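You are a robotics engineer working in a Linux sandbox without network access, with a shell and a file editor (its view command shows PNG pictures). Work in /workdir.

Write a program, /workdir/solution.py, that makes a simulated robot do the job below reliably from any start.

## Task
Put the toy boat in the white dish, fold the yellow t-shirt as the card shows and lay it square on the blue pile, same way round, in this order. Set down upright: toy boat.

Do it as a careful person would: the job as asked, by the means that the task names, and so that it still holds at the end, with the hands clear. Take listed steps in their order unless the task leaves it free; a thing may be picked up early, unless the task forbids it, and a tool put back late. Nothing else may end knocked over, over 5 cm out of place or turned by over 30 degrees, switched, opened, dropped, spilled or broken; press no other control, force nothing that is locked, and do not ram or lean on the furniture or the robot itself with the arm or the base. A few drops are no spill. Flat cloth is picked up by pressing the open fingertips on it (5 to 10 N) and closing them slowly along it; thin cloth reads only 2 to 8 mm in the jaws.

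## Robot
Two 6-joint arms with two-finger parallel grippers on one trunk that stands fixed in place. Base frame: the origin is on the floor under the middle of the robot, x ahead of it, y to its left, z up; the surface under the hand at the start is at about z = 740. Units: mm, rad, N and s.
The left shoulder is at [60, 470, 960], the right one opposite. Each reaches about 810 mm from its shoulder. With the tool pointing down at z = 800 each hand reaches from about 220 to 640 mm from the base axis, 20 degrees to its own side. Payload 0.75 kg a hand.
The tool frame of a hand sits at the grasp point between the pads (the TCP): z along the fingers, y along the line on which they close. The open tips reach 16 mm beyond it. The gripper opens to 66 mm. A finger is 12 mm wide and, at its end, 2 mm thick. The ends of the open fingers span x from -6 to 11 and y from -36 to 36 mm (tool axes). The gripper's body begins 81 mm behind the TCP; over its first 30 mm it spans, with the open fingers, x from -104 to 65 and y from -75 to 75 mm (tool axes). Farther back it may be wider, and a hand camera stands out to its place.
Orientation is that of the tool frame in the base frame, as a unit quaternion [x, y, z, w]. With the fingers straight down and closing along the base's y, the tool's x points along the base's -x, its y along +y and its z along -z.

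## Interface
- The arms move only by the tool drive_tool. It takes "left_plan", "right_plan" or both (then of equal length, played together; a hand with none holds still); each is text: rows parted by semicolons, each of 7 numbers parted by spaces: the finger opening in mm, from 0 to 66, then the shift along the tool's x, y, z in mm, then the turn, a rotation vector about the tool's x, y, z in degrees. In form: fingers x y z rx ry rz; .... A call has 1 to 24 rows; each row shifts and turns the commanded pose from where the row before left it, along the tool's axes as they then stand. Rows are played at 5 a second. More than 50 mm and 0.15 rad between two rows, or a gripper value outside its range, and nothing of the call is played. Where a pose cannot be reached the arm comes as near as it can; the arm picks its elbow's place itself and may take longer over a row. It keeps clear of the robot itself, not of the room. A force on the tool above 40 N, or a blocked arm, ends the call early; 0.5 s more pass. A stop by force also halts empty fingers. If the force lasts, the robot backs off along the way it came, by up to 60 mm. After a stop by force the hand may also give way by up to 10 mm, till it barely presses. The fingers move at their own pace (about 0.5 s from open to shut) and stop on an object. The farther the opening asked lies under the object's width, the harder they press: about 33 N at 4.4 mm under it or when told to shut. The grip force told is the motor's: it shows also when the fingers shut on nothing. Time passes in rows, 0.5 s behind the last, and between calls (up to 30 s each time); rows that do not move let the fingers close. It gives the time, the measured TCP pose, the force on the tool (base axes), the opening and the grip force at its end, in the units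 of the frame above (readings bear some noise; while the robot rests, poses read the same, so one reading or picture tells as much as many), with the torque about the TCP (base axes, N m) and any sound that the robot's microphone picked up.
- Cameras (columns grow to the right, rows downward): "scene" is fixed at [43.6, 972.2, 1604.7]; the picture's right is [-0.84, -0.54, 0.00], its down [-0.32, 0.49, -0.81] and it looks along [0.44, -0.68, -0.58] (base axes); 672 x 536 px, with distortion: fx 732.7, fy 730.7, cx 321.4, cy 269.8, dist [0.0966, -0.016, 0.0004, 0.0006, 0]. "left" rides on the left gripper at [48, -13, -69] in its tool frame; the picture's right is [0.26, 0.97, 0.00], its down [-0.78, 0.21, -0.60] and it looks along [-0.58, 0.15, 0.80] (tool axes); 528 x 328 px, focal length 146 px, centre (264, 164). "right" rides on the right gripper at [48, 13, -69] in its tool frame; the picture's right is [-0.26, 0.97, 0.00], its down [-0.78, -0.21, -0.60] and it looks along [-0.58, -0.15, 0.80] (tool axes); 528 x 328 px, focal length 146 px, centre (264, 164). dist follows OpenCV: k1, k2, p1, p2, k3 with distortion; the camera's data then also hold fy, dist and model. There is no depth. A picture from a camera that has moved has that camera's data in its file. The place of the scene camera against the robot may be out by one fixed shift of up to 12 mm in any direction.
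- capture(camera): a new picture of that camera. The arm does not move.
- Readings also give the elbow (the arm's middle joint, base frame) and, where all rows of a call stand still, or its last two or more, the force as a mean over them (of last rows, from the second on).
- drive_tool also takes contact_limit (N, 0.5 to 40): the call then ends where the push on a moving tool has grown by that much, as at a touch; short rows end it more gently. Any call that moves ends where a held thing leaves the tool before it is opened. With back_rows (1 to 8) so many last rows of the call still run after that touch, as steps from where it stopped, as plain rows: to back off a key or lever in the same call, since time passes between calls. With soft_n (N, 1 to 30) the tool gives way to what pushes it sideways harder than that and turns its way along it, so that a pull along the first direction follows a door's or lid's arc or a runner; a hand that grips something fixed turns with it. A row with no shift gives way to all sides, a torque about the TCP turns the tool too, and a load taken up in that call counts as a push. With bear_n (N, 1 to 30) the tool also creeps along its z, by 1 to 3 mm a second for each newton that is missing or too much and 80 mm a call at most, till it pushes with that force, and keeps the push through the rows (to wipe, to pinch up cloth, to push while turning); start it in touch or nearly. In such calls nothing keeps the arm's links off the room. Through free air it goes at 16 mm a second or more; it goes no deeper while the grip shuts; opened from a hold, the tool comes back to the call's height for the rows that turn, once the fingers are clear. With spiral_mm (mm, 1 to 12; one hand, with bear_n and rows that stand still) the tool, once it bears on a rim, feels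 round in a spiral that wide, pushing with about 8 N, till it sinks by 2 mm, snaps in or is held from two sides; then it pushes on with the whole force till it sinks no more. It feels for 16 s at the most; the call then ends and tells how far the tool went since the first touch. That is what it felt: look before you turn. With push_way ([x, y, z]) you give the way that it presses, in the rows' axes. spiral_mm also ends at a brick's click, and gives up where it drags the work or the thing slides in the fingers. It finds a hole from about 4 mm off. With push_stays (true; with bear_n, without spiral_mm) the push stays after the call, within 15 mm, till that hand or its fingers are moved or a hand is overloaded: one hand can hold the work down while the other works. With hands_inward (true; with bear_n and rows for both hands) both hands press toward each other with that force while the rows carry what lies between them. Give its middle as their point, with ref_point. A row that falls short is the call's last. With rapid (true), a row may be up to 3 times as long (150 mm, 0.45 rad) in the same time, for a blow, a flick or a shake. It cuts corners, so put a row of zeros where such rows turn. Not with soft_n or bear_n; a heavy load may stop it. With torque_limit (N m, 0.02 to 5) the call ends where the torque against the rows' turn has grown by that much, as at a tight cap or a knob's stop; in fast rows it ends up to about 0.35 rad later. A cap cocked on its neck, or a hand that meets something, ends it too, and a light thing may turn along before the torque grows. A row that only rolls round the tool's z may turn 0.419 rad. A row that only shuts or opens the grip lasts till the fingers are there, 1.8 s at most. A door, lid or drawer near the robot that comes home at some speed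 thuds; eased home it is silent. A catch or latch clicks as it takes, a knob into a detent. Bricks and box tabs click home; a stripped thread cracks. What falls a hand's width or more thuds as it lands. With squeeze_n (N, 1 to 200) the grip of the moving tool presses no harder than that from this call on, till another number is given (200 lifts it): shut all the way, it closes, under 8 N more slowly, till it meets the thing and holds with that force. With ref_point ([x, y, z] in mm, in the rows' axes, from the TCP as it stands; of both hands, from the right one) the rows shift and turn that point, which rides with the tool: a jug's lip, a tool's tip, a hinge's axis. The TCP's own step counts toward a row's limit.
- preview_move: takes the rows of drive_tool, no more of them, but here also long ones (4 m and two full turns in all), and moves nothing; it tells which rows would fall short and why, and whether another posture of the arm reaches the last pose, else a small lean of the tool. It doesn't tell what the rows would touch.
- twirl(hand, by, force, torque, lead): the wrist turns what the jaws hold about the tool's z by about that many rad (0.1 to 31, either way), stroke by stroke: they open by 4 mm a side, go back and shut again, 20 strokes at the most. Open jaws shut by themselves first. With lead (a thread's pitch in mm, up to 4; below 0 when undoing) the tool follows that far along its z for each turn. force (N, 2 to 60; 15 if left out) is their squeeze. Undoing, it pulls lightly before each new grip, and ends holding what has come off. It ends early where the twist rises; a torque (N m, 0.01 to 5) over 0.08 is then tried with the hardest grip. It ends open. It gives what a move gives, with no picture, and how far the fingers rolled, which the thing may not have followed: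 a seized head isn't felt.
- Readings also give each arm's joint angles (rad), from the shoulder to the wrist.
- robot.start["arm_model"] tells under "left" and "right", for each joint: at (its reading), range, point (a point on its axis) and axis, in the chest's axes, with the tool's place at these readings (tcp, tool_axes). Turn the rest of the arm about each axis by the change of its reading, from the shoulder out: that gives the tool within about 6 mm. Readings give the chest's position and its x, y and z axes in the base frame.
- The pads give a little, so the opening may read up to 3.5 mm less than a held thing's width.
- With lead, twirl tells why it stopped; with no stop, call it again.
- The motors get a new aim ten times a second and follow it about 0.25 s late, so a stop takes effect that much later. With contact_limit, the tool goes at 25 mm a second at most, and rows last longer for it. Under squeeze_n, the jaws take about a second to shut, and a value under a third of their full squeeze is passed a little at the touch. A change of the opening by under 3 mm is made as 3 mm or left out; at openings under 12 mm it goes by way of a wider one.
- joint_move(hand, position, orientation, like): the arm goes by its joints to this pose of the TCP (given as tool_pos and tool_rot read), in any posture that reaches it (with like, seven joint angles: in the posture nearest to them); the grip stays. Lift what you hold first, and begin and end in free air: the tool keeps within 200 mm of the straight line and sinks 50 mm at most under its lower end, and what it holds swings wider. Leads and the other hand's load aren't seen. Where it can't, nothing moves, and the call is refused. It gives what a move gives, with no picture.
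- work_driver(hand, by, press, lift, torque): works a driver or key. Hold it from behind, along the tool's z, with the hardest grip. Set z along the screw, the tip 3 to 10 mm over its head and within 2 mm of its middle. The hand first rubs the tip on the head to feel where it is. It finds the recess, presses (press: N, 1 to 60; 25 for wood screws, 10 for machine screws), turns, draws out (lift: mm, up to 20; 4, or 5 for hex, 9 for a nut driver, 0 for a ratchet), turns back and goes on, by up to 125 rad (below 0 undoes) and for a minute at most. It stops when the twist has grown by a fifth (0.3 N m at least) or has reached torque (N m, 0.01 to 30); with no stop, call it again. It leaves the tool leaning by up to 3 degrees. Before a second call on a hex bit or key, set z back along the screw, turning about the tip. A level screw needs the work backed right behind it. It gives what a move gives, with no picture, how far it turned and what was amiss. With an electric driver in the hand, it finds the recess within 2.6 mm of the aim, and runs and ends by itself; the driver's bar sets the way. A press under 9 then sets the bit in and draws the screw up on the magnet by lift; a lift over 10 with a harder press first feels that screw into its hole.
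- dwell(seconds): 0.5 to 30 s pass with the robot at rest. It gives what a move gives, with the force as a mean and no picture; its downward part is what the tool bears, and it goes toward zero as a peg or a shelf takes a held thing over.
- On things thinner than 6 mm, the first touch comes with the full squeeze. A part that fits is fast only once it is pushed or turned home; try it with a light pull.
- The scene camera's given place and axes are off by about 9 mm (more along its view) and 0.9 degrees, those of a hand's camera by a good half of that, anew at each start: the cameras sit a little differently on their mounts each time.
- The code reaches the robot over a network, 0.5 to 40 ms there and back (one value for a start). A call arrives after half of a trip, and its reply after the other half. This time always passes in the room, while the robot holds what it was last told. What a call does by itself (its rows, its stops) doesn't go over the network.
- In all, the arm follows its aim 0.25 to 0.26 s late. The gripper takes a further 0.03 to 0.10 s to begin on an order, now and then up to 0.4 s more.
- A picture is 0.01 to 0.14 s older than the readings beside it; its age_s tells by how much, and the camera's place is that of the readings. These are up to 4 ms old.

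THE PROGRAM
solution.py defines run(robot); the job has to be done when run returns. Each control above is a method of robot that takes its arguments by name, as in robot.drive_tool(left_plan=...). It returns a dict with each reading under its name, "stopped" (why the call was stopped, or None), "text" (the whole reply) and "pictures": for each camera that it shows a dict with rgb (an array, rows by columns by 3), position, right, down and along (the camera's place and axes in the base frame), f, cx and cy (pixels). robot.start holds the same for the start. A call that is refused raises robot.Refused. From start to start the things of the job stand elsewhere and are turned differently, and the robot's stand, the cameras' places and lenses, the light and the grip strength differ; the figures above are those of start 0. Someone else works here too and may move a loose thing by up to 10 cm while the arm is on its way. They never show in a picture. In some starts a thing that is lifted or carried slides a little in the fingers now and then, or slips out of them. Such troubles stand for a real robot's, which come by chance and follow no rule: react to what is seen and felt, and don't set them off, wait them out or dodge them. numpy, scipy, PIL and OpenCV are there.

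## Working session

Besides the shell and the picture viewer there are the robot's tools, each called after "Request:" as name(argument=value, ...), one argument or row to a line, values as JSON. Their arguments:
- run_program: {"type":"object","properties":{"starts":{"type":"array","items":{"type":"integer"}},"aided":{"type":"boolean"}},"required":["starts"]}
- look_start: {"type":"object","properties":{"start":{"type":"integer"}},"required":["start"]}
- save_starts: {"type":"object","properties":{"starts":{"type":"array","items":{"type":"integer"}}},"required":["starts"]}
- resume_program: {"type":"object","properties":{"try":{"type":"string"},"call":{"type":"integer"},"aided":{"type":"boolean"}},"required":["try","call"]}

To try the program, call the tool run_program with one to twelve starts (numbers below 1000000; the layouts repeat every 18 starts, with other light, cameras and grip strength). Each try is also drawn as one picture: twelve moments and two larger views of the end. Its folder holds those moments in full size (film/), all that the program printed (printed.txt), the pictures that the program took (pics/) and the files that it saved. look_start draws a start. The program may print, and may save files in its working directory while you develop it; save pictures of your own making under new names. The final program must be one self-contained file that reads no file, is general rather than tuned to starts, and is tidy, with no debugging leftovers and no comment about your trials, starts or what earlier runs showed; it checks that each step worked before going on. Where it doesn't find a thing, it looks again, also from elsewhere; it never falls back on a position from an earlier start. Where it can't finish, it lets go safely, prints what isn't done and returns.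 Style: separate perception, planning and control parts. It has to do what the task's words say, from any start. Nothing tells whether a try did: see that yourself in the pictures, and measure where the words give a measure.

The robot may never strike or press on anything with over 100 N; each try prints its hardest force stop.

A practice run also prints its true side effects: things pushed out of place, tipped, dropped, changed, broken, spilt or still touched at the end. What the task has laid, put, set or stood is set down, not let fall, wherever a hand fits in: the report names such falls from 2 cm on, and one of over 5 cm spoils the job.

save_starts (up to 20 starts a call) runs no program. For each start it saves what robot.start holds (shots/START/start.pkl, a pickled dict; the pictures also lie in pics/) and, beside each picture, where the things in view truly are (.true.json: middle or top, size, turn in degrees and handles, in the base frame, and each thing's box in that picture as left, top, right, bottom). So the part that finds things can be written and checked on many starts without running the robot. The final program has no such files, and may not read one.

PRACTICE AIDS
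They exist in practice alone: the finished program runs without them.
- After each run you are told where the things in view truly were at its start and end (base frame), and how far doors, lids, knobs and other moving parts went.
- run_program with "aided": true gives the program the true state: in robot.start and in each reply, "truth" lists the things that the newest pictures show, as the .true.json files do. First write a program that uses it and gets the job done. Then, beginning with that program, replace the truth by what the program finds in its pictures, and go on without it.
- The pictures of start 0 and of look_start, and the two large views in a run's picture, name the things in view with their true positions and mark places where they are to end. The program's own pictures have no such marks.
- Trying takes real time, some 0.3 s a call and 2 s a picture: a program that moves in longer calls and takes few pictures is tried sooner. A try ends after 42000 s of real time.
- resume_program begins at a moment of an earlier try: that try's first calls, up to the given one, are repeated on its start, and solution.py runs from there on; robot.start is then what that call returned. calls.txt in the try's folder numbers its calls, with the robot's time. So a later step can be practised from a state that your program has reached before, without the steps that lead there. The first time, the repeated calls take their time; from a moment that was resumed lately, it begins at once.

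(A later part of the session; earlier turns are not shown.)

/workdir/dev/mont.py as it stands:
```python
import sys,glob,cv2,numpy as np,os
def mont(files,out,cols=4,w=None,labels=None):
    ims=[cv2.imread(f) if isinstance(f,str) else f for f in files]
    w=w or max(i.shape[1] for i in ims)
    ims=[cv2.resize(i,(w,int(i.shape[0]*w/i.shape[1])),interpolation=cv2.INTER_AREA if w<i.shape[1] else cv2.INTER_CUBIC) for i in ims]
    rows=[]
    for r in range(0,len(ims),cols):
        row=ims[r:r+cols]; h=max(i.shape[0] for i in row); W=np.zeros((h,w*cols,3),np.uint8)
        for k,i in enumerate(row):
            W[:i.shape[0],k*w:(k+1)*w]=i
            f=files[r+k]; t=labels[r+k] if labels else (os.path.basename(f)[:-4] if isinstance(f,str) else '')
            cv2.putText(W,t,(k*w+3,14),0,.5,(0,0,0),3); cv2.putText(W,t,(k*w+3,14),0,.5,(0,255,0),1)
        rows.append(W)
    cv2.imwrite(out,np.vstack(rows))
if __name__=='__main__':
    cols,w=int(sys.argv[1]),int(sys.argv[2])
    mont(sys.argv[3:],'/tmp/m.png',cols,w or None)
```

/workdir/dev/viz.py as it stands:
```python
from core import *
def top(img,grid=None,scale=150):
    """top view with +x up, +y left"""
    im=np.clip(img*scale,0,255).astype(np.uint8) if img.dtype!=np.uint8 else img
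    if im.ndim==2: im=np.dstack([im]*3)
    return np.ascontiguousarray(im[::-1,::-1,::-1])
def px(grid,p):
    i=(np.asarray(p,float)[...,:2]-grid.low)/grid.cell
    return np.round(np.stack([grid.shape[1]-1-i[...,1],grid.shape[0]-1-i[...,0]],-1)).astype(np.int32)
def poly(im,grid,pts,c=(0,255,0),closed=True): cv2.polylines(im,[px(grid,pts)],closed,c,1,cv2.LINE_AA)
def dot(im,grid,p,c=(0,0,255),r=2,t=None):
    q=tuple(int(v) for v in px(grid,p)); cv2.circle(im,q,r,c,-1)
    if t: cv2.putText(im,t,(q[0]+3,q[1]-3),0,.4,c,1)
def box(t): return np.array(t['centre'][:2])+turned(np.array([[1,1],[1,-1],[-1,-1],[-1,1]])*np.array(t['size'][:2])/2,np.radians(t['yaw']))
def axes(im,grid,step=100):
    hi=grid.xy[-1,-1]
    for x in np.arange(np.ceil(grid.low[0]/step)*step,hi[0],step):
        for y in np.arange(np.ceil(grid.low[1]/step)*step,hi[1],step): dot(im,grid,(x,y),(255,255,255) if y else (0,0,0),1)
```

```bash
cd /workdir/dev; cat src/p80_fold.py src/p75_spread.py; ls ../runs/045_start232 ../runs/045_start232/film; cat ../runs/045_start232/printed.txt; cat fin.py fm.py
```

```text
# ======================================================================================
# The job: folding the shirt
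# ======================================================================================

HANDS_APART = 126.0
STRIP_SIDE = np.array([(u, fold_line(u)) for u in range(60, 401, 20)])
STRIP_ENDS = np.vstack([COLLAR, HEM[np.abs(HEM[:, 1]) < 60]])
RIGHT_OUTLINE = np.vstack([STRIP_ENDS, mirrored(SHOULDER_SEAM), mirrored(SIDE_SEAM)])
LEFT_OUTLINE = np.vstack([STRIP_ENDS, STRIP_SIDE])
STRIP_OUTLINE = np.vstack([LEFT_OUTLINE, mirrored(STRIP_SIDE)])


class Folder:
    """Folds the face-down shirt: both sides in, then the hem to the collar. Side 1 is left, -1 right."""

    def __init__(self, bench, hands, frame):
        self.bench, self.hands, self.frame = bench, hands, frame
        self.cloth = None

    def view(self, u):
        return self.bench.look({"right": at_height(self.frame.world((u, 0)), TABLE_Z)}, 400, self.frame.yaw)

    def look(self, outline):
        """Sees the cloth afresh, and finds the shirt's frame by the part of its outline that should show."""
        self.cloth = Cloth(self.view(90) + self.view(340), self.bench.room, TABLE_Z + 10)
        self.frame = self.cloth.fit(outline, self.frame)
        print('frame', self.frame.centre, round(np.degrees(self.frame.yaw), 1), round(self.cloth.agreement(outline, self.frame), 2), ' '.join('%d:%d/%d' % (u, self.cloth.edge(self.frame, u, 1), self.cloth.edge(self.frame, u, -1)) for u in range(40, 440, 40)))  #DBG
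        DBG.show('fold', self.cloth, [], [self.frame.world(outline), self.frame.world(STRIP_OUTLINE)])  #DBG
        if self.cloth.agreement(outline, self.frame, 18.0) < 0.6:
            raise Mishap("the shirt has lost its shape")

    def corner(self, side):
        return self.frame.local(self.cloth.farthest(turned((1, side), self.frame.yaw), band=26))

    def sleeve(self, side, u, onto=None):
        """The outermost place on a sleeve, about at u, that the fingers can get at, and draw `onto` a new frame."""
        rim = self.cloth.points[np.abs(self.cloth.depth(self.cloth.points) - EDGE_INSET) < 2]
        local = self.frame.local(rim[(rim[:, 0] > 215) & (self.bench.room.pile.distance(rim) > 36)])
        local = local[(onto or self.frame).world(local)[:, 0] > 210]
        return local[np.argmax(side * local[:, 1] - 0.012 * (local[:, 0] - u) ** 2)]

    def bulge(self, side, first, last):
        """How far the cloth sticks out most over a fold line between two u, and where to take it there."""
        over, u = max((self.cloth.edge(self.frame, u, side) - fold_line(u), u) for u in range(first, last + 1, 15))
        return over, np.array([u, side * (fold_line(u) + over - EDGE_INSET)])

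    def seam(self, side, u):
        return np.array([u, side * (self.cloth.edge(self.frame, u, side) - EDGE_INSET)])

    def turn_in(self, points, onto=None, slack=(0, 0)):
        """Folds one side over, holding it at {hand: point}.

        The shirt is first drawn `onto` a new frame. `slack` leads from the points to where they would lie in flat cloth.
        """
        hands, frame, room = self.hands, self.frame, self.bench.room
        side = np.sign(next(iter(points.values()))[1])
        hands.pinch({hand: Grasp(frame.world(point), frame.yaw - side * np.pi / 2) for hand, point in points.items()})
        hands.straighten()
        if onto is not None:
            self.frame = frame = onto
            ends = {hand: frame.world(point - (0, 6)) for hand, point in points.items()}
            high = min(thing.distance(end) for thing in (room.pile, room.dish) for end in ends.values()) < 26
            hands.carry(hands.shift(UP * (55 if high else 15), 20),
                        hands.leg({hand: at_height(end, TABLE_Z + (62 if high else 25)) for hand, end in ends.items()}, 16))
        flat = {hand: point + slack for hand, point in points.items()}
        ends = shift_into_reach({hand: at_height(frame.world(folded_in(point)), TABLE_Z + 13) for hand, point in flat.items()})
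        print('turn in', points, {hand: (folded_in(point), frame.local(ends[hand]) - folded_in(point)) for hand, point in flat.items()})  #DBG
        hands.carry(hands.arc(ends, {hand: max(0.72 * (abs(v) - fold_line(u)), 45) for hand, (u, v) in flat.items()}))
        hands.release(opening=24, away=dict.fromkeys(points, turned((0, -10 * side), frame.yaw)))

    def sides(self):
        """The left side with both hands; the right, which only the right hand reaches, in two goes."""
        self.look(FLAT_OUTLINE)
        strip = plan_strip(self.bench.room, self.frame, self.sleeve(1, 130))
        self.turn_in({"right": self.sleeve(1, 130, strip), "left": self.corner(1)}, strip, slack=(0, -12))
        self.look(RIGHT_OUTLINE)
        self.turn_in({"right": self.seam(-1, 385)}, slack=(0, 6))
        self.look(LEFT_OUTLINE)
        self.turn_in({"right": self.sleeve(-1, 165)}, slack=(-20, -33))

    def trim(self):
        """Rolls in what still sticks out over a fold line."""
        self.look(STRIP_OUTLINE)
        for _ in range(3):
            over, point = max((self.bulge(side, 70, 415) for side in (1, -1)), key=lambda bulge: bulge[0])
            if over < 20:
                return
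            print('trim', over, point)  #DBG
            self.turn_in({nearest_hand(self.frame.world(folded_in(point))): point})
            self.look(STRIP_OUTLINE)

    def take_hem(self):
        """Pinches the hem as near to its corners as the hands get; gives by how much they fall short."""
        frame = self.frame
        left, right = self.corner(1) - (2, 6), self.corner(-1)
        right[1] -= np.clip(HANDS_APART - (left - right)[1], 0, 12)
        print('hem', left, right)  #DBG
        wanted = {hand: Grasp(frame.world(corner), frame.yaw + np.pi - MIRROR[hand] * 0.6, frame.yaw + MIRROR[hand] * 1.2)
                  for hand, corner in zip(HANDS, (left, right))}
        grasps = eased(self.bench.room, wanted, frame.yaw + np.pi)
        self.hands.pinch(grasps, 44, spared=-direction(frame.yaw))
        return max(norm(grasps[hand].point - wanted[hand].point) for hand in HANDS)

    def draw_hem(self, by):
        """Draws the held hem toward the collar and lets go; gives how far the corner at each hand has come."""
        hands, before = self.hands, {hand: self.corner(-MIRROR[hand]) for hand in HANDS}
        hands.carry(*(hands.shift(at_height(-share * by * direction(self.frame.yaw), rise), 12)
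                      for share, rise in ((0.1, 16), (0.8, 0), (0.1, -6))))
        hands.release(opening=24)
        self.cloth = Cloth(self.view(280), self.bench.room, TABLE_Z + 10)
        DBG.show('drawn', self.cloth, [self.frame.world(self.corner(s)) for s in (1, -1)], [self.frame.world(STRIP_OUTLINE)])  #DBG
        return {hand: (before[hand] - self.corner(-MIRROR[hand]))[0] for hand in HANDS}

    def hem(self):
        """Rolls the hem's half over the collar's, low and taut so that it lies down smooth; gives the plumb point."""
        hands, frame, drawn = self.hands, self.frame, dict.fromkeys(HANDS, 0.0)
        short = self.take_hem()
        if short > 30:
            drawn = self.draw_hem(short + 20)
            self.take_hem()
        paths = {hand: hem_path(frame, hands.tips[hand], yaw_of(hands.axes[hand]), drawn[hand]) for hand in HANDS}
        hands.carry(*(hands.leg(shift_into_reach({hand: paths[hand][k] for hand in HANDS}), step)
                      for k, step in enumerate((15, 25, 25, 25, 20, 12))))
        DBG.scene('hemdown'); print('drawn', short, drawn, 'ends', *[frame.local(hands.tips[h]) for h in HANDS])  #DBG
        collar = plumb_point(frame, hands.tips)
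        hands.release(opening=24, away=dict.fromkeys(HANDS, turned((-8, 0), frame.yaw)))
        return collar

    def package(self):
        """The folded shirt's box, which points from the collar to the fold, and the grasps to lift it by."""
        cloth = Cloth(self.view(50) + self.view(150), self.bench.room, TABLE_Z + 16)
        box = folded_box(cloth.mask, self.frame.yaw)
        grasps = plan_fold_grasps(cloth, box)
        print('package', box, round(np.degrees(box.yaw - self.frame.yaw), 1), [self.frame.local(g.point) for g in grasps.values()])  #DBG
        DBG.show('package', cloth, [g.point for g in grasps.values()], [traced(np.vstack([box.corners(), box.corners()[:1]]))])  #DBG
        if np.abs(box.size - self.bench.room.pile.size - (-15, 10)).max() > 45:
            raise Mishap("the shirt has not folded to the right size")
        return box, grasps

    def run(self):
        self.sides()
        self.trim()
        return self.hem(), *self.package()


# ======================================================================================
# The job: spreading the shirt out
# ======================================================================================

HEM_SPAN = 2 * HALF_WIDTH - 24
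FREE_SPAN = 220.0
GIVE_UP_S = 2200.0


class Spreader:
    """Turns a heap into a shirt that lies flat and face down.

    Stretched between two of its tips and laid down, the shirt soon shows its hem.
    Held by the hem's corners, it hangs open.
    """

    def __init__(self, bench, hands):
        self.bench, self.hands, self.arms = bench, hands, bench.arms
        self.flat, self.open = plan_flat_lay(bench.room), plan_open_lay(bench.room)
        self.last_lay, self.chance = self.open, np.random.default_rng(int(self.arms.time))

    def overview(self):
        shots = []
        for x in (275, 505):
            shots += self.bench.look({"left": (x, 40, TABLE_Z), "right": (x, -280, TABLE_Z)}, 400, 0.0)
        cloth = Cloth(shots, self.bench.room, TABLE_Z + 5)
        left_end = cloth.farthest((0, 1))
        if left_end[1] < 140:
            return cloth
        return Cloth(shots + self.bench.look({"left": at_height(left_end + (0, 30), TABLE_Z)}, 400, 0.0), self.bench.room, TABLE_Z + 5)

    def hang(self, frame, u, span, height, step):
        return self.hands.pair(frame, u, span, TABLE_Z + height, step, upright=True)

    def hang_up(self, span):
        self.hands.carry(self.hands.lift_apart(100, span), self.hang(self.open, -150, span, 460, 44))

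    def lay_open(self, span):
        """Lays the hanging shirt down toward the robot."""
        DBG.scene('stretch')  #DBG
        slack = span - 0.1 * max(span - 200, 0)
        self.hands.carry(*(self.hang(self.open, *stage) for stage
                           in ((-10, span, 440, 30), (0, span, 405, 12), (-200, span, 160, 42), (-320, slack, 40, 36))))
        self.hands.release()
        self.last_lay = self.open

    def stretch(self):
        """Draws the hands apart until the cloth between them holds them back; gives that distance."""
        hands, arms = self.hands, self.arms
        self.hang_up(max(hands.span(), FREE_SPAN))
        free_lag = 14.0
        for span in np.arange(hands.span() + 20, 600, 20):
            hands.carry(self.hang(self.open, -150, span, 460, 30))
            apart = norm(arms.tip("left") - arms.tip("right"))
            print('   stretch %.0f %.0f' % (span, apart))  #DBG
            free_lag = min(free_lag, span - apart)
            if span - apart > free_lag + 15:
                return apart + 12
        raise Mishap("there is no cloth between the hands")

    def open_up(self, cloth, count):
        """Stretches the shirt between its likely sleeves and lays it down; each further time it guesses more freely."""
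        grasps = plan_sleeve_grasps(cloth, self.bench.room, direction(self.last_lay.yaw), count <= 2,
                                    lambda: self.chance.normal(0, 50.0 * (count > 3)))
        if grasps is None:
            return self.gather(cloth)
        DBG.show('tips', cloth, [g.point for g in grasps.values()], [cloth.stitched_edge()])  #DBG
        self.hands.pinch(grasps)
        self.lay_open(self.stretch())

    def gather(self, cloth):
        """Takes a shirt that offers no two tips with one hand, and puts it down in the middle of the table."""
        inner = cloth.points[cloth.depth(cloth.points) > 15]
        point = inner[np.argmin(norm(inner - MIDDLE) - 3 * np.minimum(self.bench.room.pile.distance(inner), 50))]
        self.hands.pinch({nearest_hand(point): Grasp(point, 0.0)}, 44)
        self.hands.carry(self.hands.shift(UP * 300))
        self.hands.put_down()

    def lay_flat(self, grasps):
        """Lets the shirt hang from its hem and lays it on the table, collar first."""
        hands, frame = self.hands, self.flat
        hands.pinch(grasps)
        apart = norm(grasps["left"].point - grasps["right"].point)
        span = np.clip(HEM_SPAN - 10, apart, 1.25 * apart) + 4
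        hands.carry(hands.shift(UP * 70), self.hang(frame, 170, span, 380, 40),
                    self.hang(frame, 10, span, 465, 36), self.hang(frame, -10, span, 450, 12))
        DBG.scene('hem')  #DBG
        hands.carry(*(self.hang(frame, u, span, height, step)
                      for u, height, step in ((-5, 430, 20), (365, 40, 36), (390, 25, 25), (415, 7, 20))))
        hands.release(opening=24, away={hand: turned((8, -8 * MIRROR[hand]), frame.yaw) for hand in HANDS})
        self.last_lay = frame

    def swap_hem(self, grasps):
        """Turns the hem to where each hand reaches the other's corner; gives those grasps."""
        hands, frame = self.hands, plan_hem_swap(self.bench.room)
        hands.pinch(grasps)
        hands.carry(hands.shift(UP * 70), *(self.hang(frame, u, HEM_SPAN, height, step) for u, height, step
                                            in ((-180, 400, 40), (-180, 220, 40), (-25, 35, 36), (0, 10, 20))))
        hands.release(opening=24)
        grasps = plan_hem_grasps(self.overview(), self.bench.room, Frame(frame.world((14 - LENGTH, 0)), frame.yaw), True)
        if grasps is None:
            raise Mishap("the hem has not come to lie open")
        return grasps

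    def hang_by_hem(self, cloth, frame, face_up):
        """Lays the shirt flat if the hands can take its hem; tells whether they could."""
        room = self.bench.room
        grasps = plan_hem_grasps(cloth, room, frame, face_up)
        if grasps is None:
            return False
        DBG.show('hem', cloth, [g.point for g in grasps.values()], [frame.world(HEM_END)])  #DBG
        if not takeable(room, grasps):
            crossed = {other(hand): grasp for hand, grasp in grasps.items()}
            if not takeable(room, crossed):
                return False
            grasps = self.swap_hem(crossed)
        self.lay_flat(grasps)
        return True

    def run(self):
        """Gives the frame of the shirt once it lies ready for folding."""
        hangs = stretches = 0
        while self.arms.time < GIVE_UP_S:
            DBG.round(self)  #DBG
            cloth = self.overview()
            face_up, whole = cloth.printed > 1200, cloth.fit(FLAT_OUTLINE, self.flat)
            print('whole', whole, round(cloth.agreement(FLAT_OUTLINE, whole), 2), near_frame(whole, self.flat))  #DBG
            if not face_up and cloth.agreement(FLAT_OUTLINE, whole) > 0.8 and near_frame(whole, self.flat):
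                DBG.show('flat', cloth, [], [whole.world(FLAT_OUTLINE)])  #DBG
                return whole
            frame = cloth.fitted_hem() or cloth.stitched_hem() or (self.flat if hangs and self.last_lay is self.flat else None)
            print('hem fit', 'F' if cloth.fitted_hem() else 'S' if frame else '-', frame, 'print', cloth.printed)  #DBG
            hangs += 1
            try:
                if not (frame and hangs <= 2 and self.hang_by_hem(cloth, frame, face_up)):
                    hangs, stretches = 0, stretches + 1
                    self.open_up(cloth, stretches)
            except Mishap as mishap:
                print("Looking at the shirt again:", mishap)
                self.hands.put_down()
        raise Trouble("the shirt would not lie flat")


def near_frame(frame, wanted):
    ends = [(0, 0), (LENGTH, 0)]
    return norm(frame.world(ends) - wanted.world(ends)).max() < 55


../runs/045_start232:
calls.txt
film
film.png
off.pkl
pics
printed.txt
solution.py

../runs/045_start232/film:
00_0s.png
01_42s.png
02_63s.png
03_99s.png
04_140s.png
05_175s.png
06_245s.png
07_304s.png
08_418s.png
09_575s.png
10_637s.png
11_727s.png
The dish has been moved.
Folding the shirt again: it is not the size of the others
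Done.
# offline views of final runs
import sys,glob,os,json,cv2,numpy as np,pickle,re
sys.path.insert(0,'/workdir/dev')
from core import *
from viz import top,axes,dot
from mont import mont
MOUNT={'left':(np.array([48,-13,-69.]),[[0.26,0.97,0],[-0.78,0.21,-0.6],[-0.58,0.15,0.8]]),'right':(np.array([48,13,-69.]),[[-0.26,0.97,0],[-0.78,-0.21,-0.6],[-0.58,-0.15,0.8]])}
def files(d): return sorted(glob.glob('/workdir/runs/'+d+'/pics/*_[lr]*.json'),key=lambda f:int(os.path.basename(f).split('_')[0]))
def num(f): return int(os.path.basename(f).split('_')[0])
def shot(f):
    j=json.load(open(f)); h='left' if 'left' in f else 'right'; j={k:np.array(v) if isinstance(v,list) else v for k,v in j.items()}
    j['rgb']=cv2.imread(f[:-5]+'.png')[...,::-1].copy()
    A=Rotation.from_matrix(np.array([j[k] for k in('right','down','along')]).T).as_matrix(); M=Rotation.from_matrix(np.array(MOUNT[h][1]).T).as_matrix()
    R=A@M.T; s=Shot(h,j,Pose(j['position']-R@MOUNT[h][0],R),66); s.n=num(f); return s
class Run:
    def __init__(s,d,cache='off.pkl'):
        s.d=d; s.F=[f for f in files(d) if num(f)>0]; c=f'/workdir/runs/{d}/{cache}'
        if not os.path.exists(c):
            S=[shot(f) for f in s.F[:20]]; M=Matches(S); E,n=calibrate(M); ey=Eyes(None,S,E)
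            pickle.dump((ey,find_room(S,M.points())),open(c,'wb'))
        s.eyes,s.room=pickle.load(open(c,'rb'))
        s.groups=[]
        for f in s.F[20:]:
            if s.groups and num(f)-num(s.groups[-1][-1])<=2: s.groups[-1].append(f)
            else: s.groups.append([f])
    def shots(s,g): return [s.eyes.develop(shot(f)) for f in g]
    def pile_pairs(s):
        out=[]; F=s.F[20:]; k=0
        while k<len(F)-1:
            a,b=F[k:k+2]
            if 'left' in a and 'left' in b and num(b)-num(a)<=3:
                ja,jb=json.load(open(a)),json.load(open(b))
                if ja['position'][2]>1100 and jb['position'][2]>1060 and abs(norm(np.subtract(ja['position'],jb['position']))-95)<75: out.append([a,b]); k+=1
            k+=1
        return out
    def pile_view(s,g,cell=.8,z=PILE_TOP+16):
        S=s.shots(g); m=blue_mask(S,PILE_TOP-6)|yellow_mask(S,z)&(norm(CLOTH.xy-(S[0].position+S[1].position)[:2]/2-25*direction(s.room.pile.yaw))<130); c=CLOTH.xy[largest(m)].mean(0)
        G=Grid.around(c,165,cell); im=top(mosaic(S,G,z)[0],scale=170); return im
    def table_view(s,g):
        G=Grid((120,-520),(720,420),1.5); im=top(mosaic(s.shots(g),G,750)[0],scale=170); axes(im,G); return im
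def runs(no): return [os.path.basename(d) for d in sorted(glob.glob('/workdir/runs/%s_start*'%no))]
if __name__=='__main__':
    mode=sys.argv[1]; ims=[];L=[]
    if mode=='end':
        for d in runs(sys.argv[2]):
            r=Run(d); ims.append(r.pile_view(r.pile_pairs()[-1])); L.append(d)
        mont(ims,'/tmp/m.png',4,None,L)
    if mode=='pile':
        for d in sys.argv[2:]:
            r=Run(d)
            for g in r.pile_pairs():
                if CLOTH.area(yellow_mask(r.shots(g),798)&(norm(CLOTH.xy-r.shots(g)[0].position[:2]-70*direction(r.room.pile.yaw))<70))>8000: ims.append(r.pile_view(g)); L.append(d[-3:]+' %d'%num(g[0]))
        mont(ims,'/tmp/m.png',5,330,L)
    if mode=='table':
        r=Run(sys.argv[2]); a,b=int(sys.argv[3]),int(sys.argv[4])
        for g in r.groups:
            if a<=num(g[0])<=b and any('right' in f for f in g) and len(g)>1: ims.append(r.table_view(g)[:,90:]); L.append('%d'%num(g[0]))
        mont(ims,'/tmp/m.png',4,420,L)
from fin import *
np.set_printoptions(precision=0,suppress=True,linewidth=200)
import ast
TR=ast.literal_eval(open('truth_%s.txt'%sys.argv[1]).read())
for d in runs(sys.argv[1]):
    r=Run(d); S=r.shots(r.pile_pairs()[-1]); x,y,a,nx,ny=TR[int(d.split('start')[1])]
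    pile=Box(np.array([x,y],float),np.radians(a+90),np.array([229.,189])-(7,9)); room=r.room._replace(pile=pile)
    cl=Cloth(S,room,PILE_TOP+16); c=find_collar(S,pile,PILE_TOP+16); print(d,'true neck',pile.local((nx,ny)),'seen',c is not None and pile.local(c)); worst_flaw(cl,c,pile)
```

View /workdir/runs/045_start232/film.png

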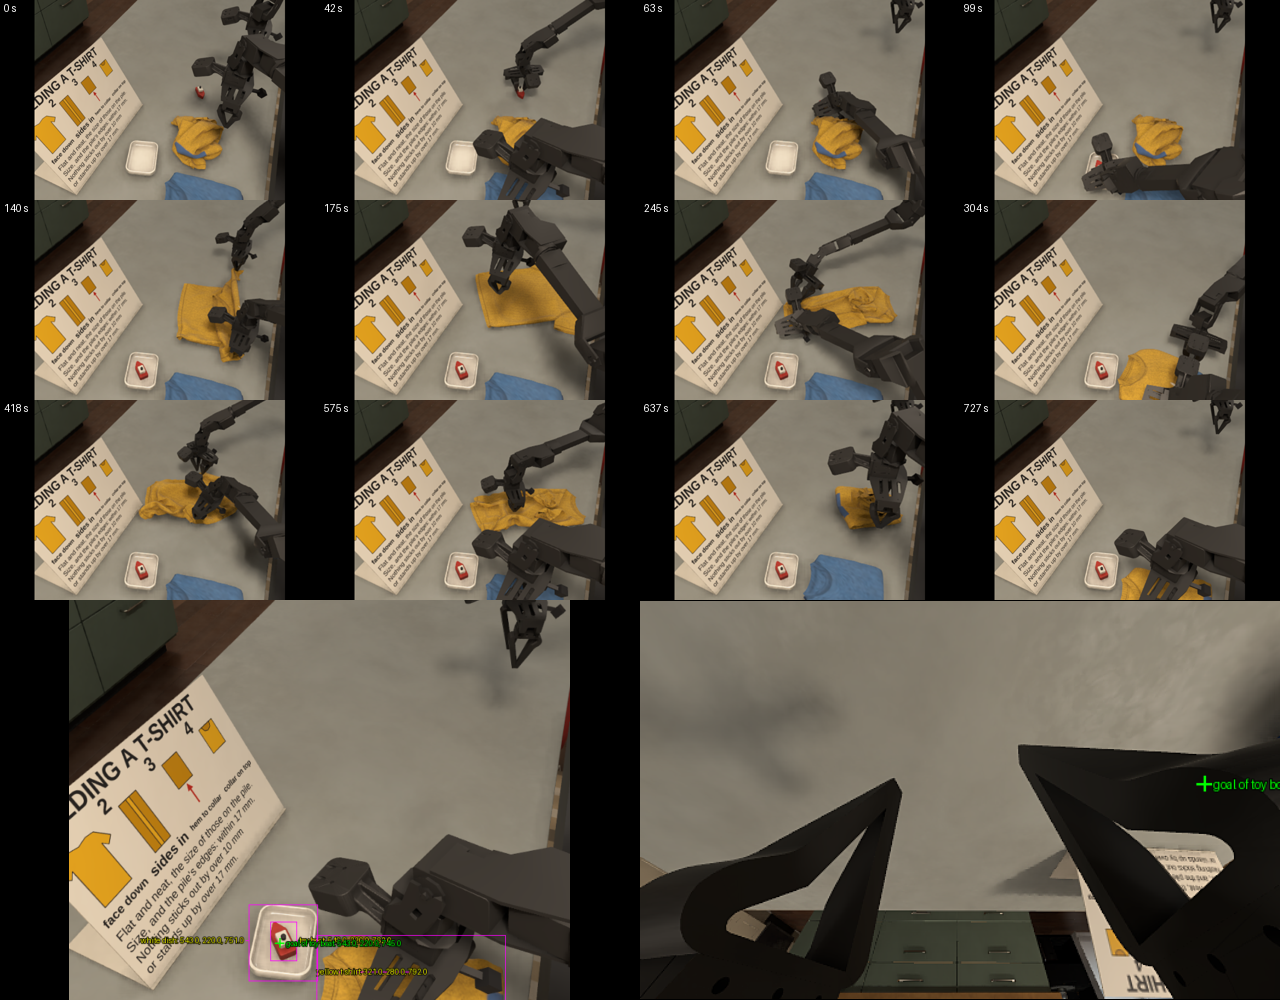

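```bash
cd /workdir/dev; time python3 fin.py end 045; cat t94.py; cat truth_045.txt
```

```text
from exp import *
import glob,re,io,contextlib
np.set_printoptions(precision=0,suppress=True,linewidth=220)
DBG.show=lambda *a:None
rows=[]
for d in sorted(glob.glob('/workdir/runs/03[456]_start*')+glob.glob('/workdir/runs/042_start*')):
    pile=None; L=[re.sub(r'array|np.float64|[()]','',l) for l in open(d+'/out.txt')]
    for i,l in enumerate(L):
        if l.startswith('pile Box'):
            n=[float(x) for x in re.findall(r'-?\d+\.?\d*(?:e-?\d+)?',l)]
            if len(n)>=9: pile=Box(V(*n[:2]),n[2],V(*n[3:5])); tp=Box(V(*n[5:7]),np.radians(n[8]+90),V(229,189))
        m=re.search(r'\] (\d\dpile) ',l)
        if m and pile is not None and i+1<len(L) and L[i+1].startswith('  size'):
            S,t,room=load(d[14:]+'/s_'+m.group(1))
            with contextlib.redirect_stdout(io.StringIO()) as o:
                try: c=Cloth(S,room,PILE_TOP+16); w=worst_flaw(c,find_collar(S,room.pile,PILE_TOP+16),room.pile)
                except Mishap: continue
            pk=folded_box(c.mask,pile.yaw); q=tp.local(np.array(t['corners'])[:,:2]); u=np.sort(q[:,0]); v=np.sort(q[:,1])
            te=V(u[2:].mean()-114.5,-u[:2].mean()-114.5,v[2:].mean()-94.5,-v[:2].mean()-94.5)
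            oc=np.array(t['own_corners']); low=oc[oc[:,2].argmin()]
            print(d[14:],m.group(1),'share %.2f'%w[0],'seen size',pk.size-pile.size-ROUNDED_EDGE,'true size',V(te[0]+te[1],te[2]+te[3]),'far/near/l/r',te,'top',t['top_z']-782,'low',tp.local(low[:2]),low[2]-782,o.getvalue()[o.getvalue().rfind('['):].strip(),flush=True)
            rows.append((d,w[0],pk.size-pile.size-ROUNDED_EDGE,te,t['top_z']-782))
pickle.dump(rows,open('rows94.pkl','wb'))
{230:(379,171,-82,477,171),231:(357,342,-101,469,319),232:(345,276,-83,451,295),233:(356,301,-81,455,315),234:(361,270,-75,473,305),235:(341,288,-91,435,280),236:(357,198,-78,456,238),237:(318,264,-97,419,236),238:(554,142,-135,617,65),239:(342,315,-92,455,320),240:(350,206,-94,465,189),241:(403,367,-105,519,330)}
real	0m2.546s
user	0m2.332s
sys	0m0.509s
```

View /tmp/m.png

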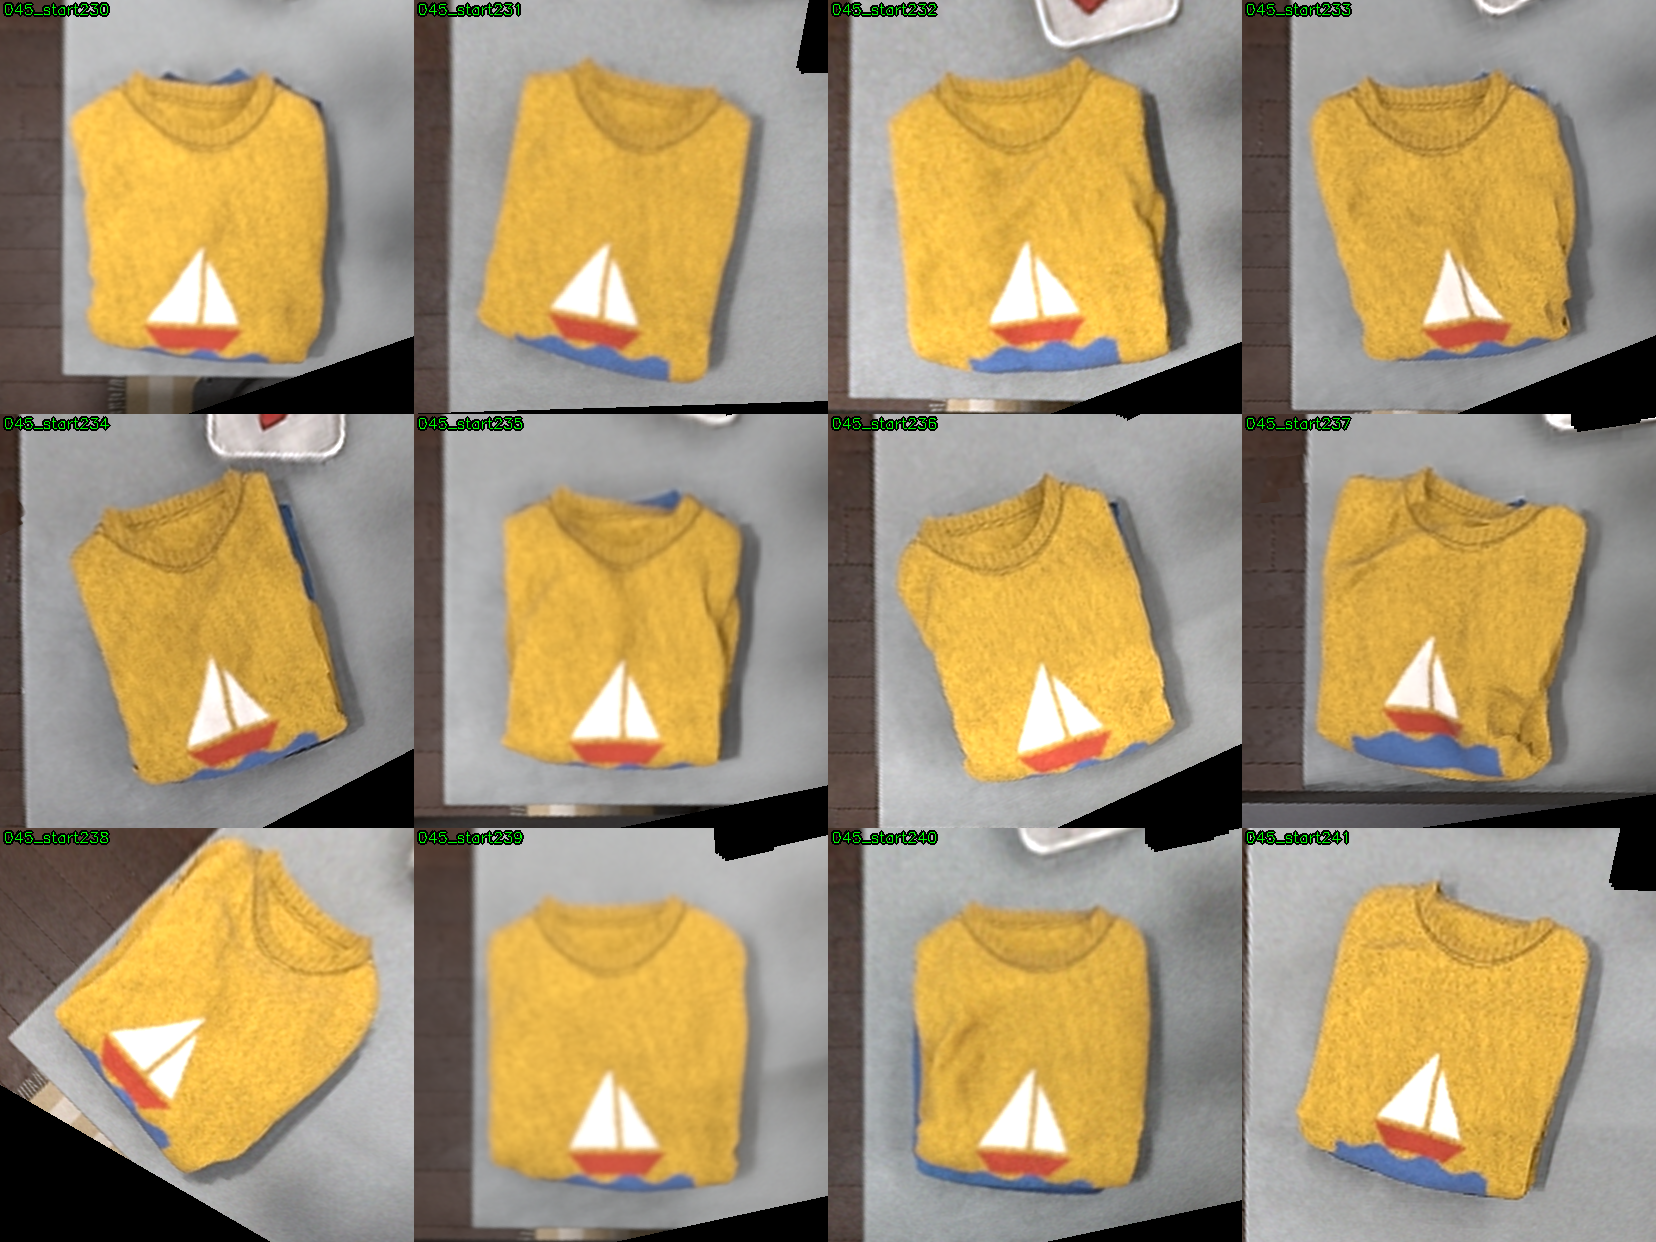

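```bash
cd /workdir/dev; cat src/p50_plan.py | sed -n 1,120p; cat build.py; ls; ls ../runs/042_start184
```

```text
# ======================================================================================
# Planning: poses of the hands
# ======================================================================================

CAMERA_MOUNT = np.array([48.0, 0.0, -69.0])
DISH_FLOOR, DISH_RIM, BOAT_TOP, HEAP_HEIGHT = 5.0, 22.0, 41.0, 85.0


def least_lean(hand, pose_at, most=1.65):
    """The first of the poses pose_at(lean) that the arm reaches, or None."""
    for lean in np.arange(0.0, most, 0.02):
        pose = pose_at(lean)
        if within_span(hand, pose):
            return pose if reachable(hand, pose) else None
    return None


def card_room(pose, card):
    """How far the gripper's body stays from the leaning card."""
    points = body_points(pose)
    before_face = (points[:, 2] - TABLE_Z) / 3 - card.local(points)[:, 0] - card.size[0] / 2
    return np.maximum(before_face, card.distance(points)).min()


def off_the_card(pose, card):
    """The pose, leaned so that the gripper's body keeps away from the card."""
    for _ in range(14):
        pose = pose if card_room(pose, card) > 15 else leaned(pose, 0.05, card.yaw)
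    return pose


def headroom(pose, room):
    """How far the gripper's body stays above the table, the pile and the dish with the boat, and from the card."""
    points = body_points(pose)
    in_dish = room.dish.distance(points)
    floor = np.select([room.pile.distance(points) < 8, in_dish < -15, in_dish < 8],
                      [PILE_TOP, TABLE_Z + BOAT_TOP, TABLE_Z + DISH_RIM], TABLE_Z)
    return min((points[:, 2] - floor).min(), card_room(pose, room.card))


def finger_room(pose, room):
    """How far open fingertips on the table stay from the dish and the pile."""
    tips = tip_of(pose) + np.outer([-25, 0, 25], pose.R[:, 1])
    return min(thing.distance(tips).min() for thing in (room.dish, room.pile)) - 9 if tips[1, 2] < PILE_TOP - 10 else np.inf


def pinch_choices(room, hand, grasp, z):
    """(cost, pose) with both fingertips level; cheap ones are upright and close along the wanted direction."""
    tip, toward, closing = at_height(grasp.point, z), azimuth(hand, grasp.point), grasp.inward
    yaws, leans = np.meshgrid(closing + np.radians(np.arange(0, 360, 15)), np.arange(-0.6, 0.95, 0.06))
    askew = np.abs(wrap(yaws - toward))
    cost = 0.6 * wrap(2 * (yaws + np.pi / 2 - closing)) ** 2 / 4 + leans ** 2 + 0.01 * askew
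    if grasp.facing is not None:
        cost[np.abs(wrap(yaws - grasp.facing)) > 1.2] = np.inf
    setback = np.moveaxis(direction(yaws) * np.sin(leans), 0, -1) * (WRIST_TO_TCP + TCP_TO_TIP)
    cost[(norm(tip[:2] - SHOULDER[hand][:2] - setback) > WRIST_SPAN) | (askew > 2.1)] = np.inf
    choices = []
    for k in np.flatnonzero(np.isfinite(cost)):
        pose = tip_pose(tip, tool_axes(yaws.flat[k], leans.flat[k]))
        clear = min(headroom(pose, room), finger_room(pose, room)) if reachable(hand, pose) else 0.0
        if clear > 2:
            choices.append((cost.flat[k] + 0.05 * max(16 - clear, 0), pose))
    return sorted(choices, key=lambda choice: choice[0])


def pinch_poses(room, grasps, z, holding={}):
    """Poses for one or two hands that pinch, clear of each other and of a hand that is holding; or None."""
    choices = {hand: pinch_choices(room, hand, grasp, z) for hand, grasp in grasps.items()}
    if len(grasps) + len(holding) > 1:
        choices = {hand: own[:40] + own[40::4] for hand, own in choices.items()}
    choices.update({hand: [(0.0, pose)] for hand, pose in holding.items()})
    for choice in sorted(itertools.product(*choices.values()), key=lambda pair: sum(c[0] for c in pair)):
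        poses = [pose for _, pose in choice]
        if len(poses) == 1 or hand_gap(*poses) > 16:
            return dict(zip(grasps, poses))
    return None


def eased(room, grasps, way):
    """The grasps, each moved a little in a direction if that gives the hands much better poses."""
    def option(hand, by):
        grasp = grasps[hand]._replace(point=grasps[hand].point + direction(way) * by)
        return 0.015 * by + min((cost for cost, _ in pinch_choices(room, hand, grasp, TABLE_Z)[2:]), default=np.inf), grasp

    pairs = itertools.product(*([option(hand, by) for by in range(0, 49, 12)] for hand in HANDS))
    ranked = [{"left": left, "right": right} for (_, left), (_, right) in sorted(pairs, key=lambda pair: pair[0][0] + pair[1][0])]
    return next((pair for pair in ranked[:12] if pinch_poses(room, pair, TABLE_Z)), ranked[0])


def off_the_things(room, grasp):
    """The grasp moved into the cloth as far as it takes for the fingers to miss the pile and the dish."""
    for inset in np.arange(0.0, 61.0, 5.0):
        point = inside(grasp, inset).point
        if room.pile.distance(point) > 36 and room.dish.distance(point) > 24 and point[0] > 212:
            return inside(grasp, inset)
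    return None


def inside(grasp, inset, turn=0.0):
    return grasp._replace(point=grasp.point + direction(grasp.inward) * inset, inward=grasp.inward + turn)


def view_pose(hand, target, distance, yaw=None):
    """Has the hand's camera look at a point, or as little short of it as it can, from steeply above."""
    toward = azimuth(hand, target)

    def pose_at(lean, short):
        axes = tool_axes(toward if yaw is None else yaw, lean, toward)
        sight = axes @ unit([-0.07, 0.0, 1.0])
        return Pose(target - at_height(direction(toward) * short, 0) - sight * distance - axes @ CAMERA_MOUNT, axes)

    for short in range(0, 200, 25):
        pose = least_lean(hand, lambda lean: pose_at(lean, short), 1.2) or made_reachable(hand, pose_at(0.3, short))
        if pose is not None:
            return pose
    raise OutOfReach("a place can't be looked at")


# ======================================================================================
# Planning: the boat
import glob,re,sys
src=''.join(open(f).read() for f in sorted(glob.glob('/workdir/dev/src/p*.py')))
open('/workdir/dev/core.py','w').write(src)
final=''.join(l for l in src.splitlines(True) if '#DBG' not in l).rstrip()+'\n'
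open('/workdir/dev/final.py','w').write(final)
__pycache__
att.pkl
boats.pkl
bot.py
build.py
cl.py
core.py
core_old.py
e1.py
e2.py
e3.py
e31.py
e32.py
e33.py
e_.py
ed.py
exp.py
feat.pkl
fin.py
final.py
final_041.py
final_043a.py
final_045.py
fitm.py
fm.py
fold1.py
fr.py
fric.py
fric2.py
fz.py
harness.py
heaps.pkl
hm.py
hm2.py
kin.py
lay1.py
lint.py
mm.py
mock.py
mont.py
o.sh
piles.pkl
pl.py
pst.py
pst2.py
pst3.py
rnd.py
rooms.pkl
rooms.py
rooms2.pkl
rows94.pkl
rs.py
sfm.py
shots.py
src
src_026
src_028
src_029
src_030
src_031
src_032
src_033
src_034
src_035
src_036
src_037
src_041
src_042
src_045
src_tmp
st
sv.py
t1.py
t10.py
t11.py
t12.py
t13.py
t14.py
t15.py
t16.py
t17.py
t18.py
t19.py
t2.py
t20.py
t21.py
t22.py
t23.py
t24.py
t25.py
t26.py
t27.py
t28.py
t29.py
t3.py
t30.py
t31.py
t32.py
t33.py
t34.py
t35.py
t36.py
t37.py
t38.py
t39.py
t4.py
t40.py
t41.py
t5.py
t50.py
t51.py
t52.py
t53.py
t54.py
t55.py
t56.py
t6.py
t60.py
t61.py
t62.py
t63.py
t64.py
t65.py
t7.py
t70.py
t71.py
t72.py
t73.py
t74.py
t75.py
t76.py
t77.py
t78.py
t8.py
t80.py
t81.py
t82.py
t83.py
t84.py
t85.py
t86.py
t87.py
t88.py
t89.py
t9.py
t90.py
t91.py
t92.py
t93.py
t94.py
t95.py
t96.py
t97.py
t98.py
t99.py
tcal.py
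tmos.py
truth_037.txt
truth_041.txt
truth_045.txt
viz.py
w.sh
bench.pkl
calls.log
calls.txt
film
film.png
m_01tips.png
m_03hem.png
m_05flat.png
m_06fold.png
m_07fold.png
m_08fold.png
m_09fold.png
m_11package.png
m_13pile.png
out.txt
pics
printed.txt
s_01tips.pkl
s_03hem.pkl
s_05flat.pkl
s_06fold.pkl
s_07fold.pkl
s_08fold.pkl
s_09fold.pkl
s_11package.pkl
s_13pile.pkl
solution.py
texts.log
v_02stretch.png
v_04hem.png
v_10hemdown.png
v_12over.png
```

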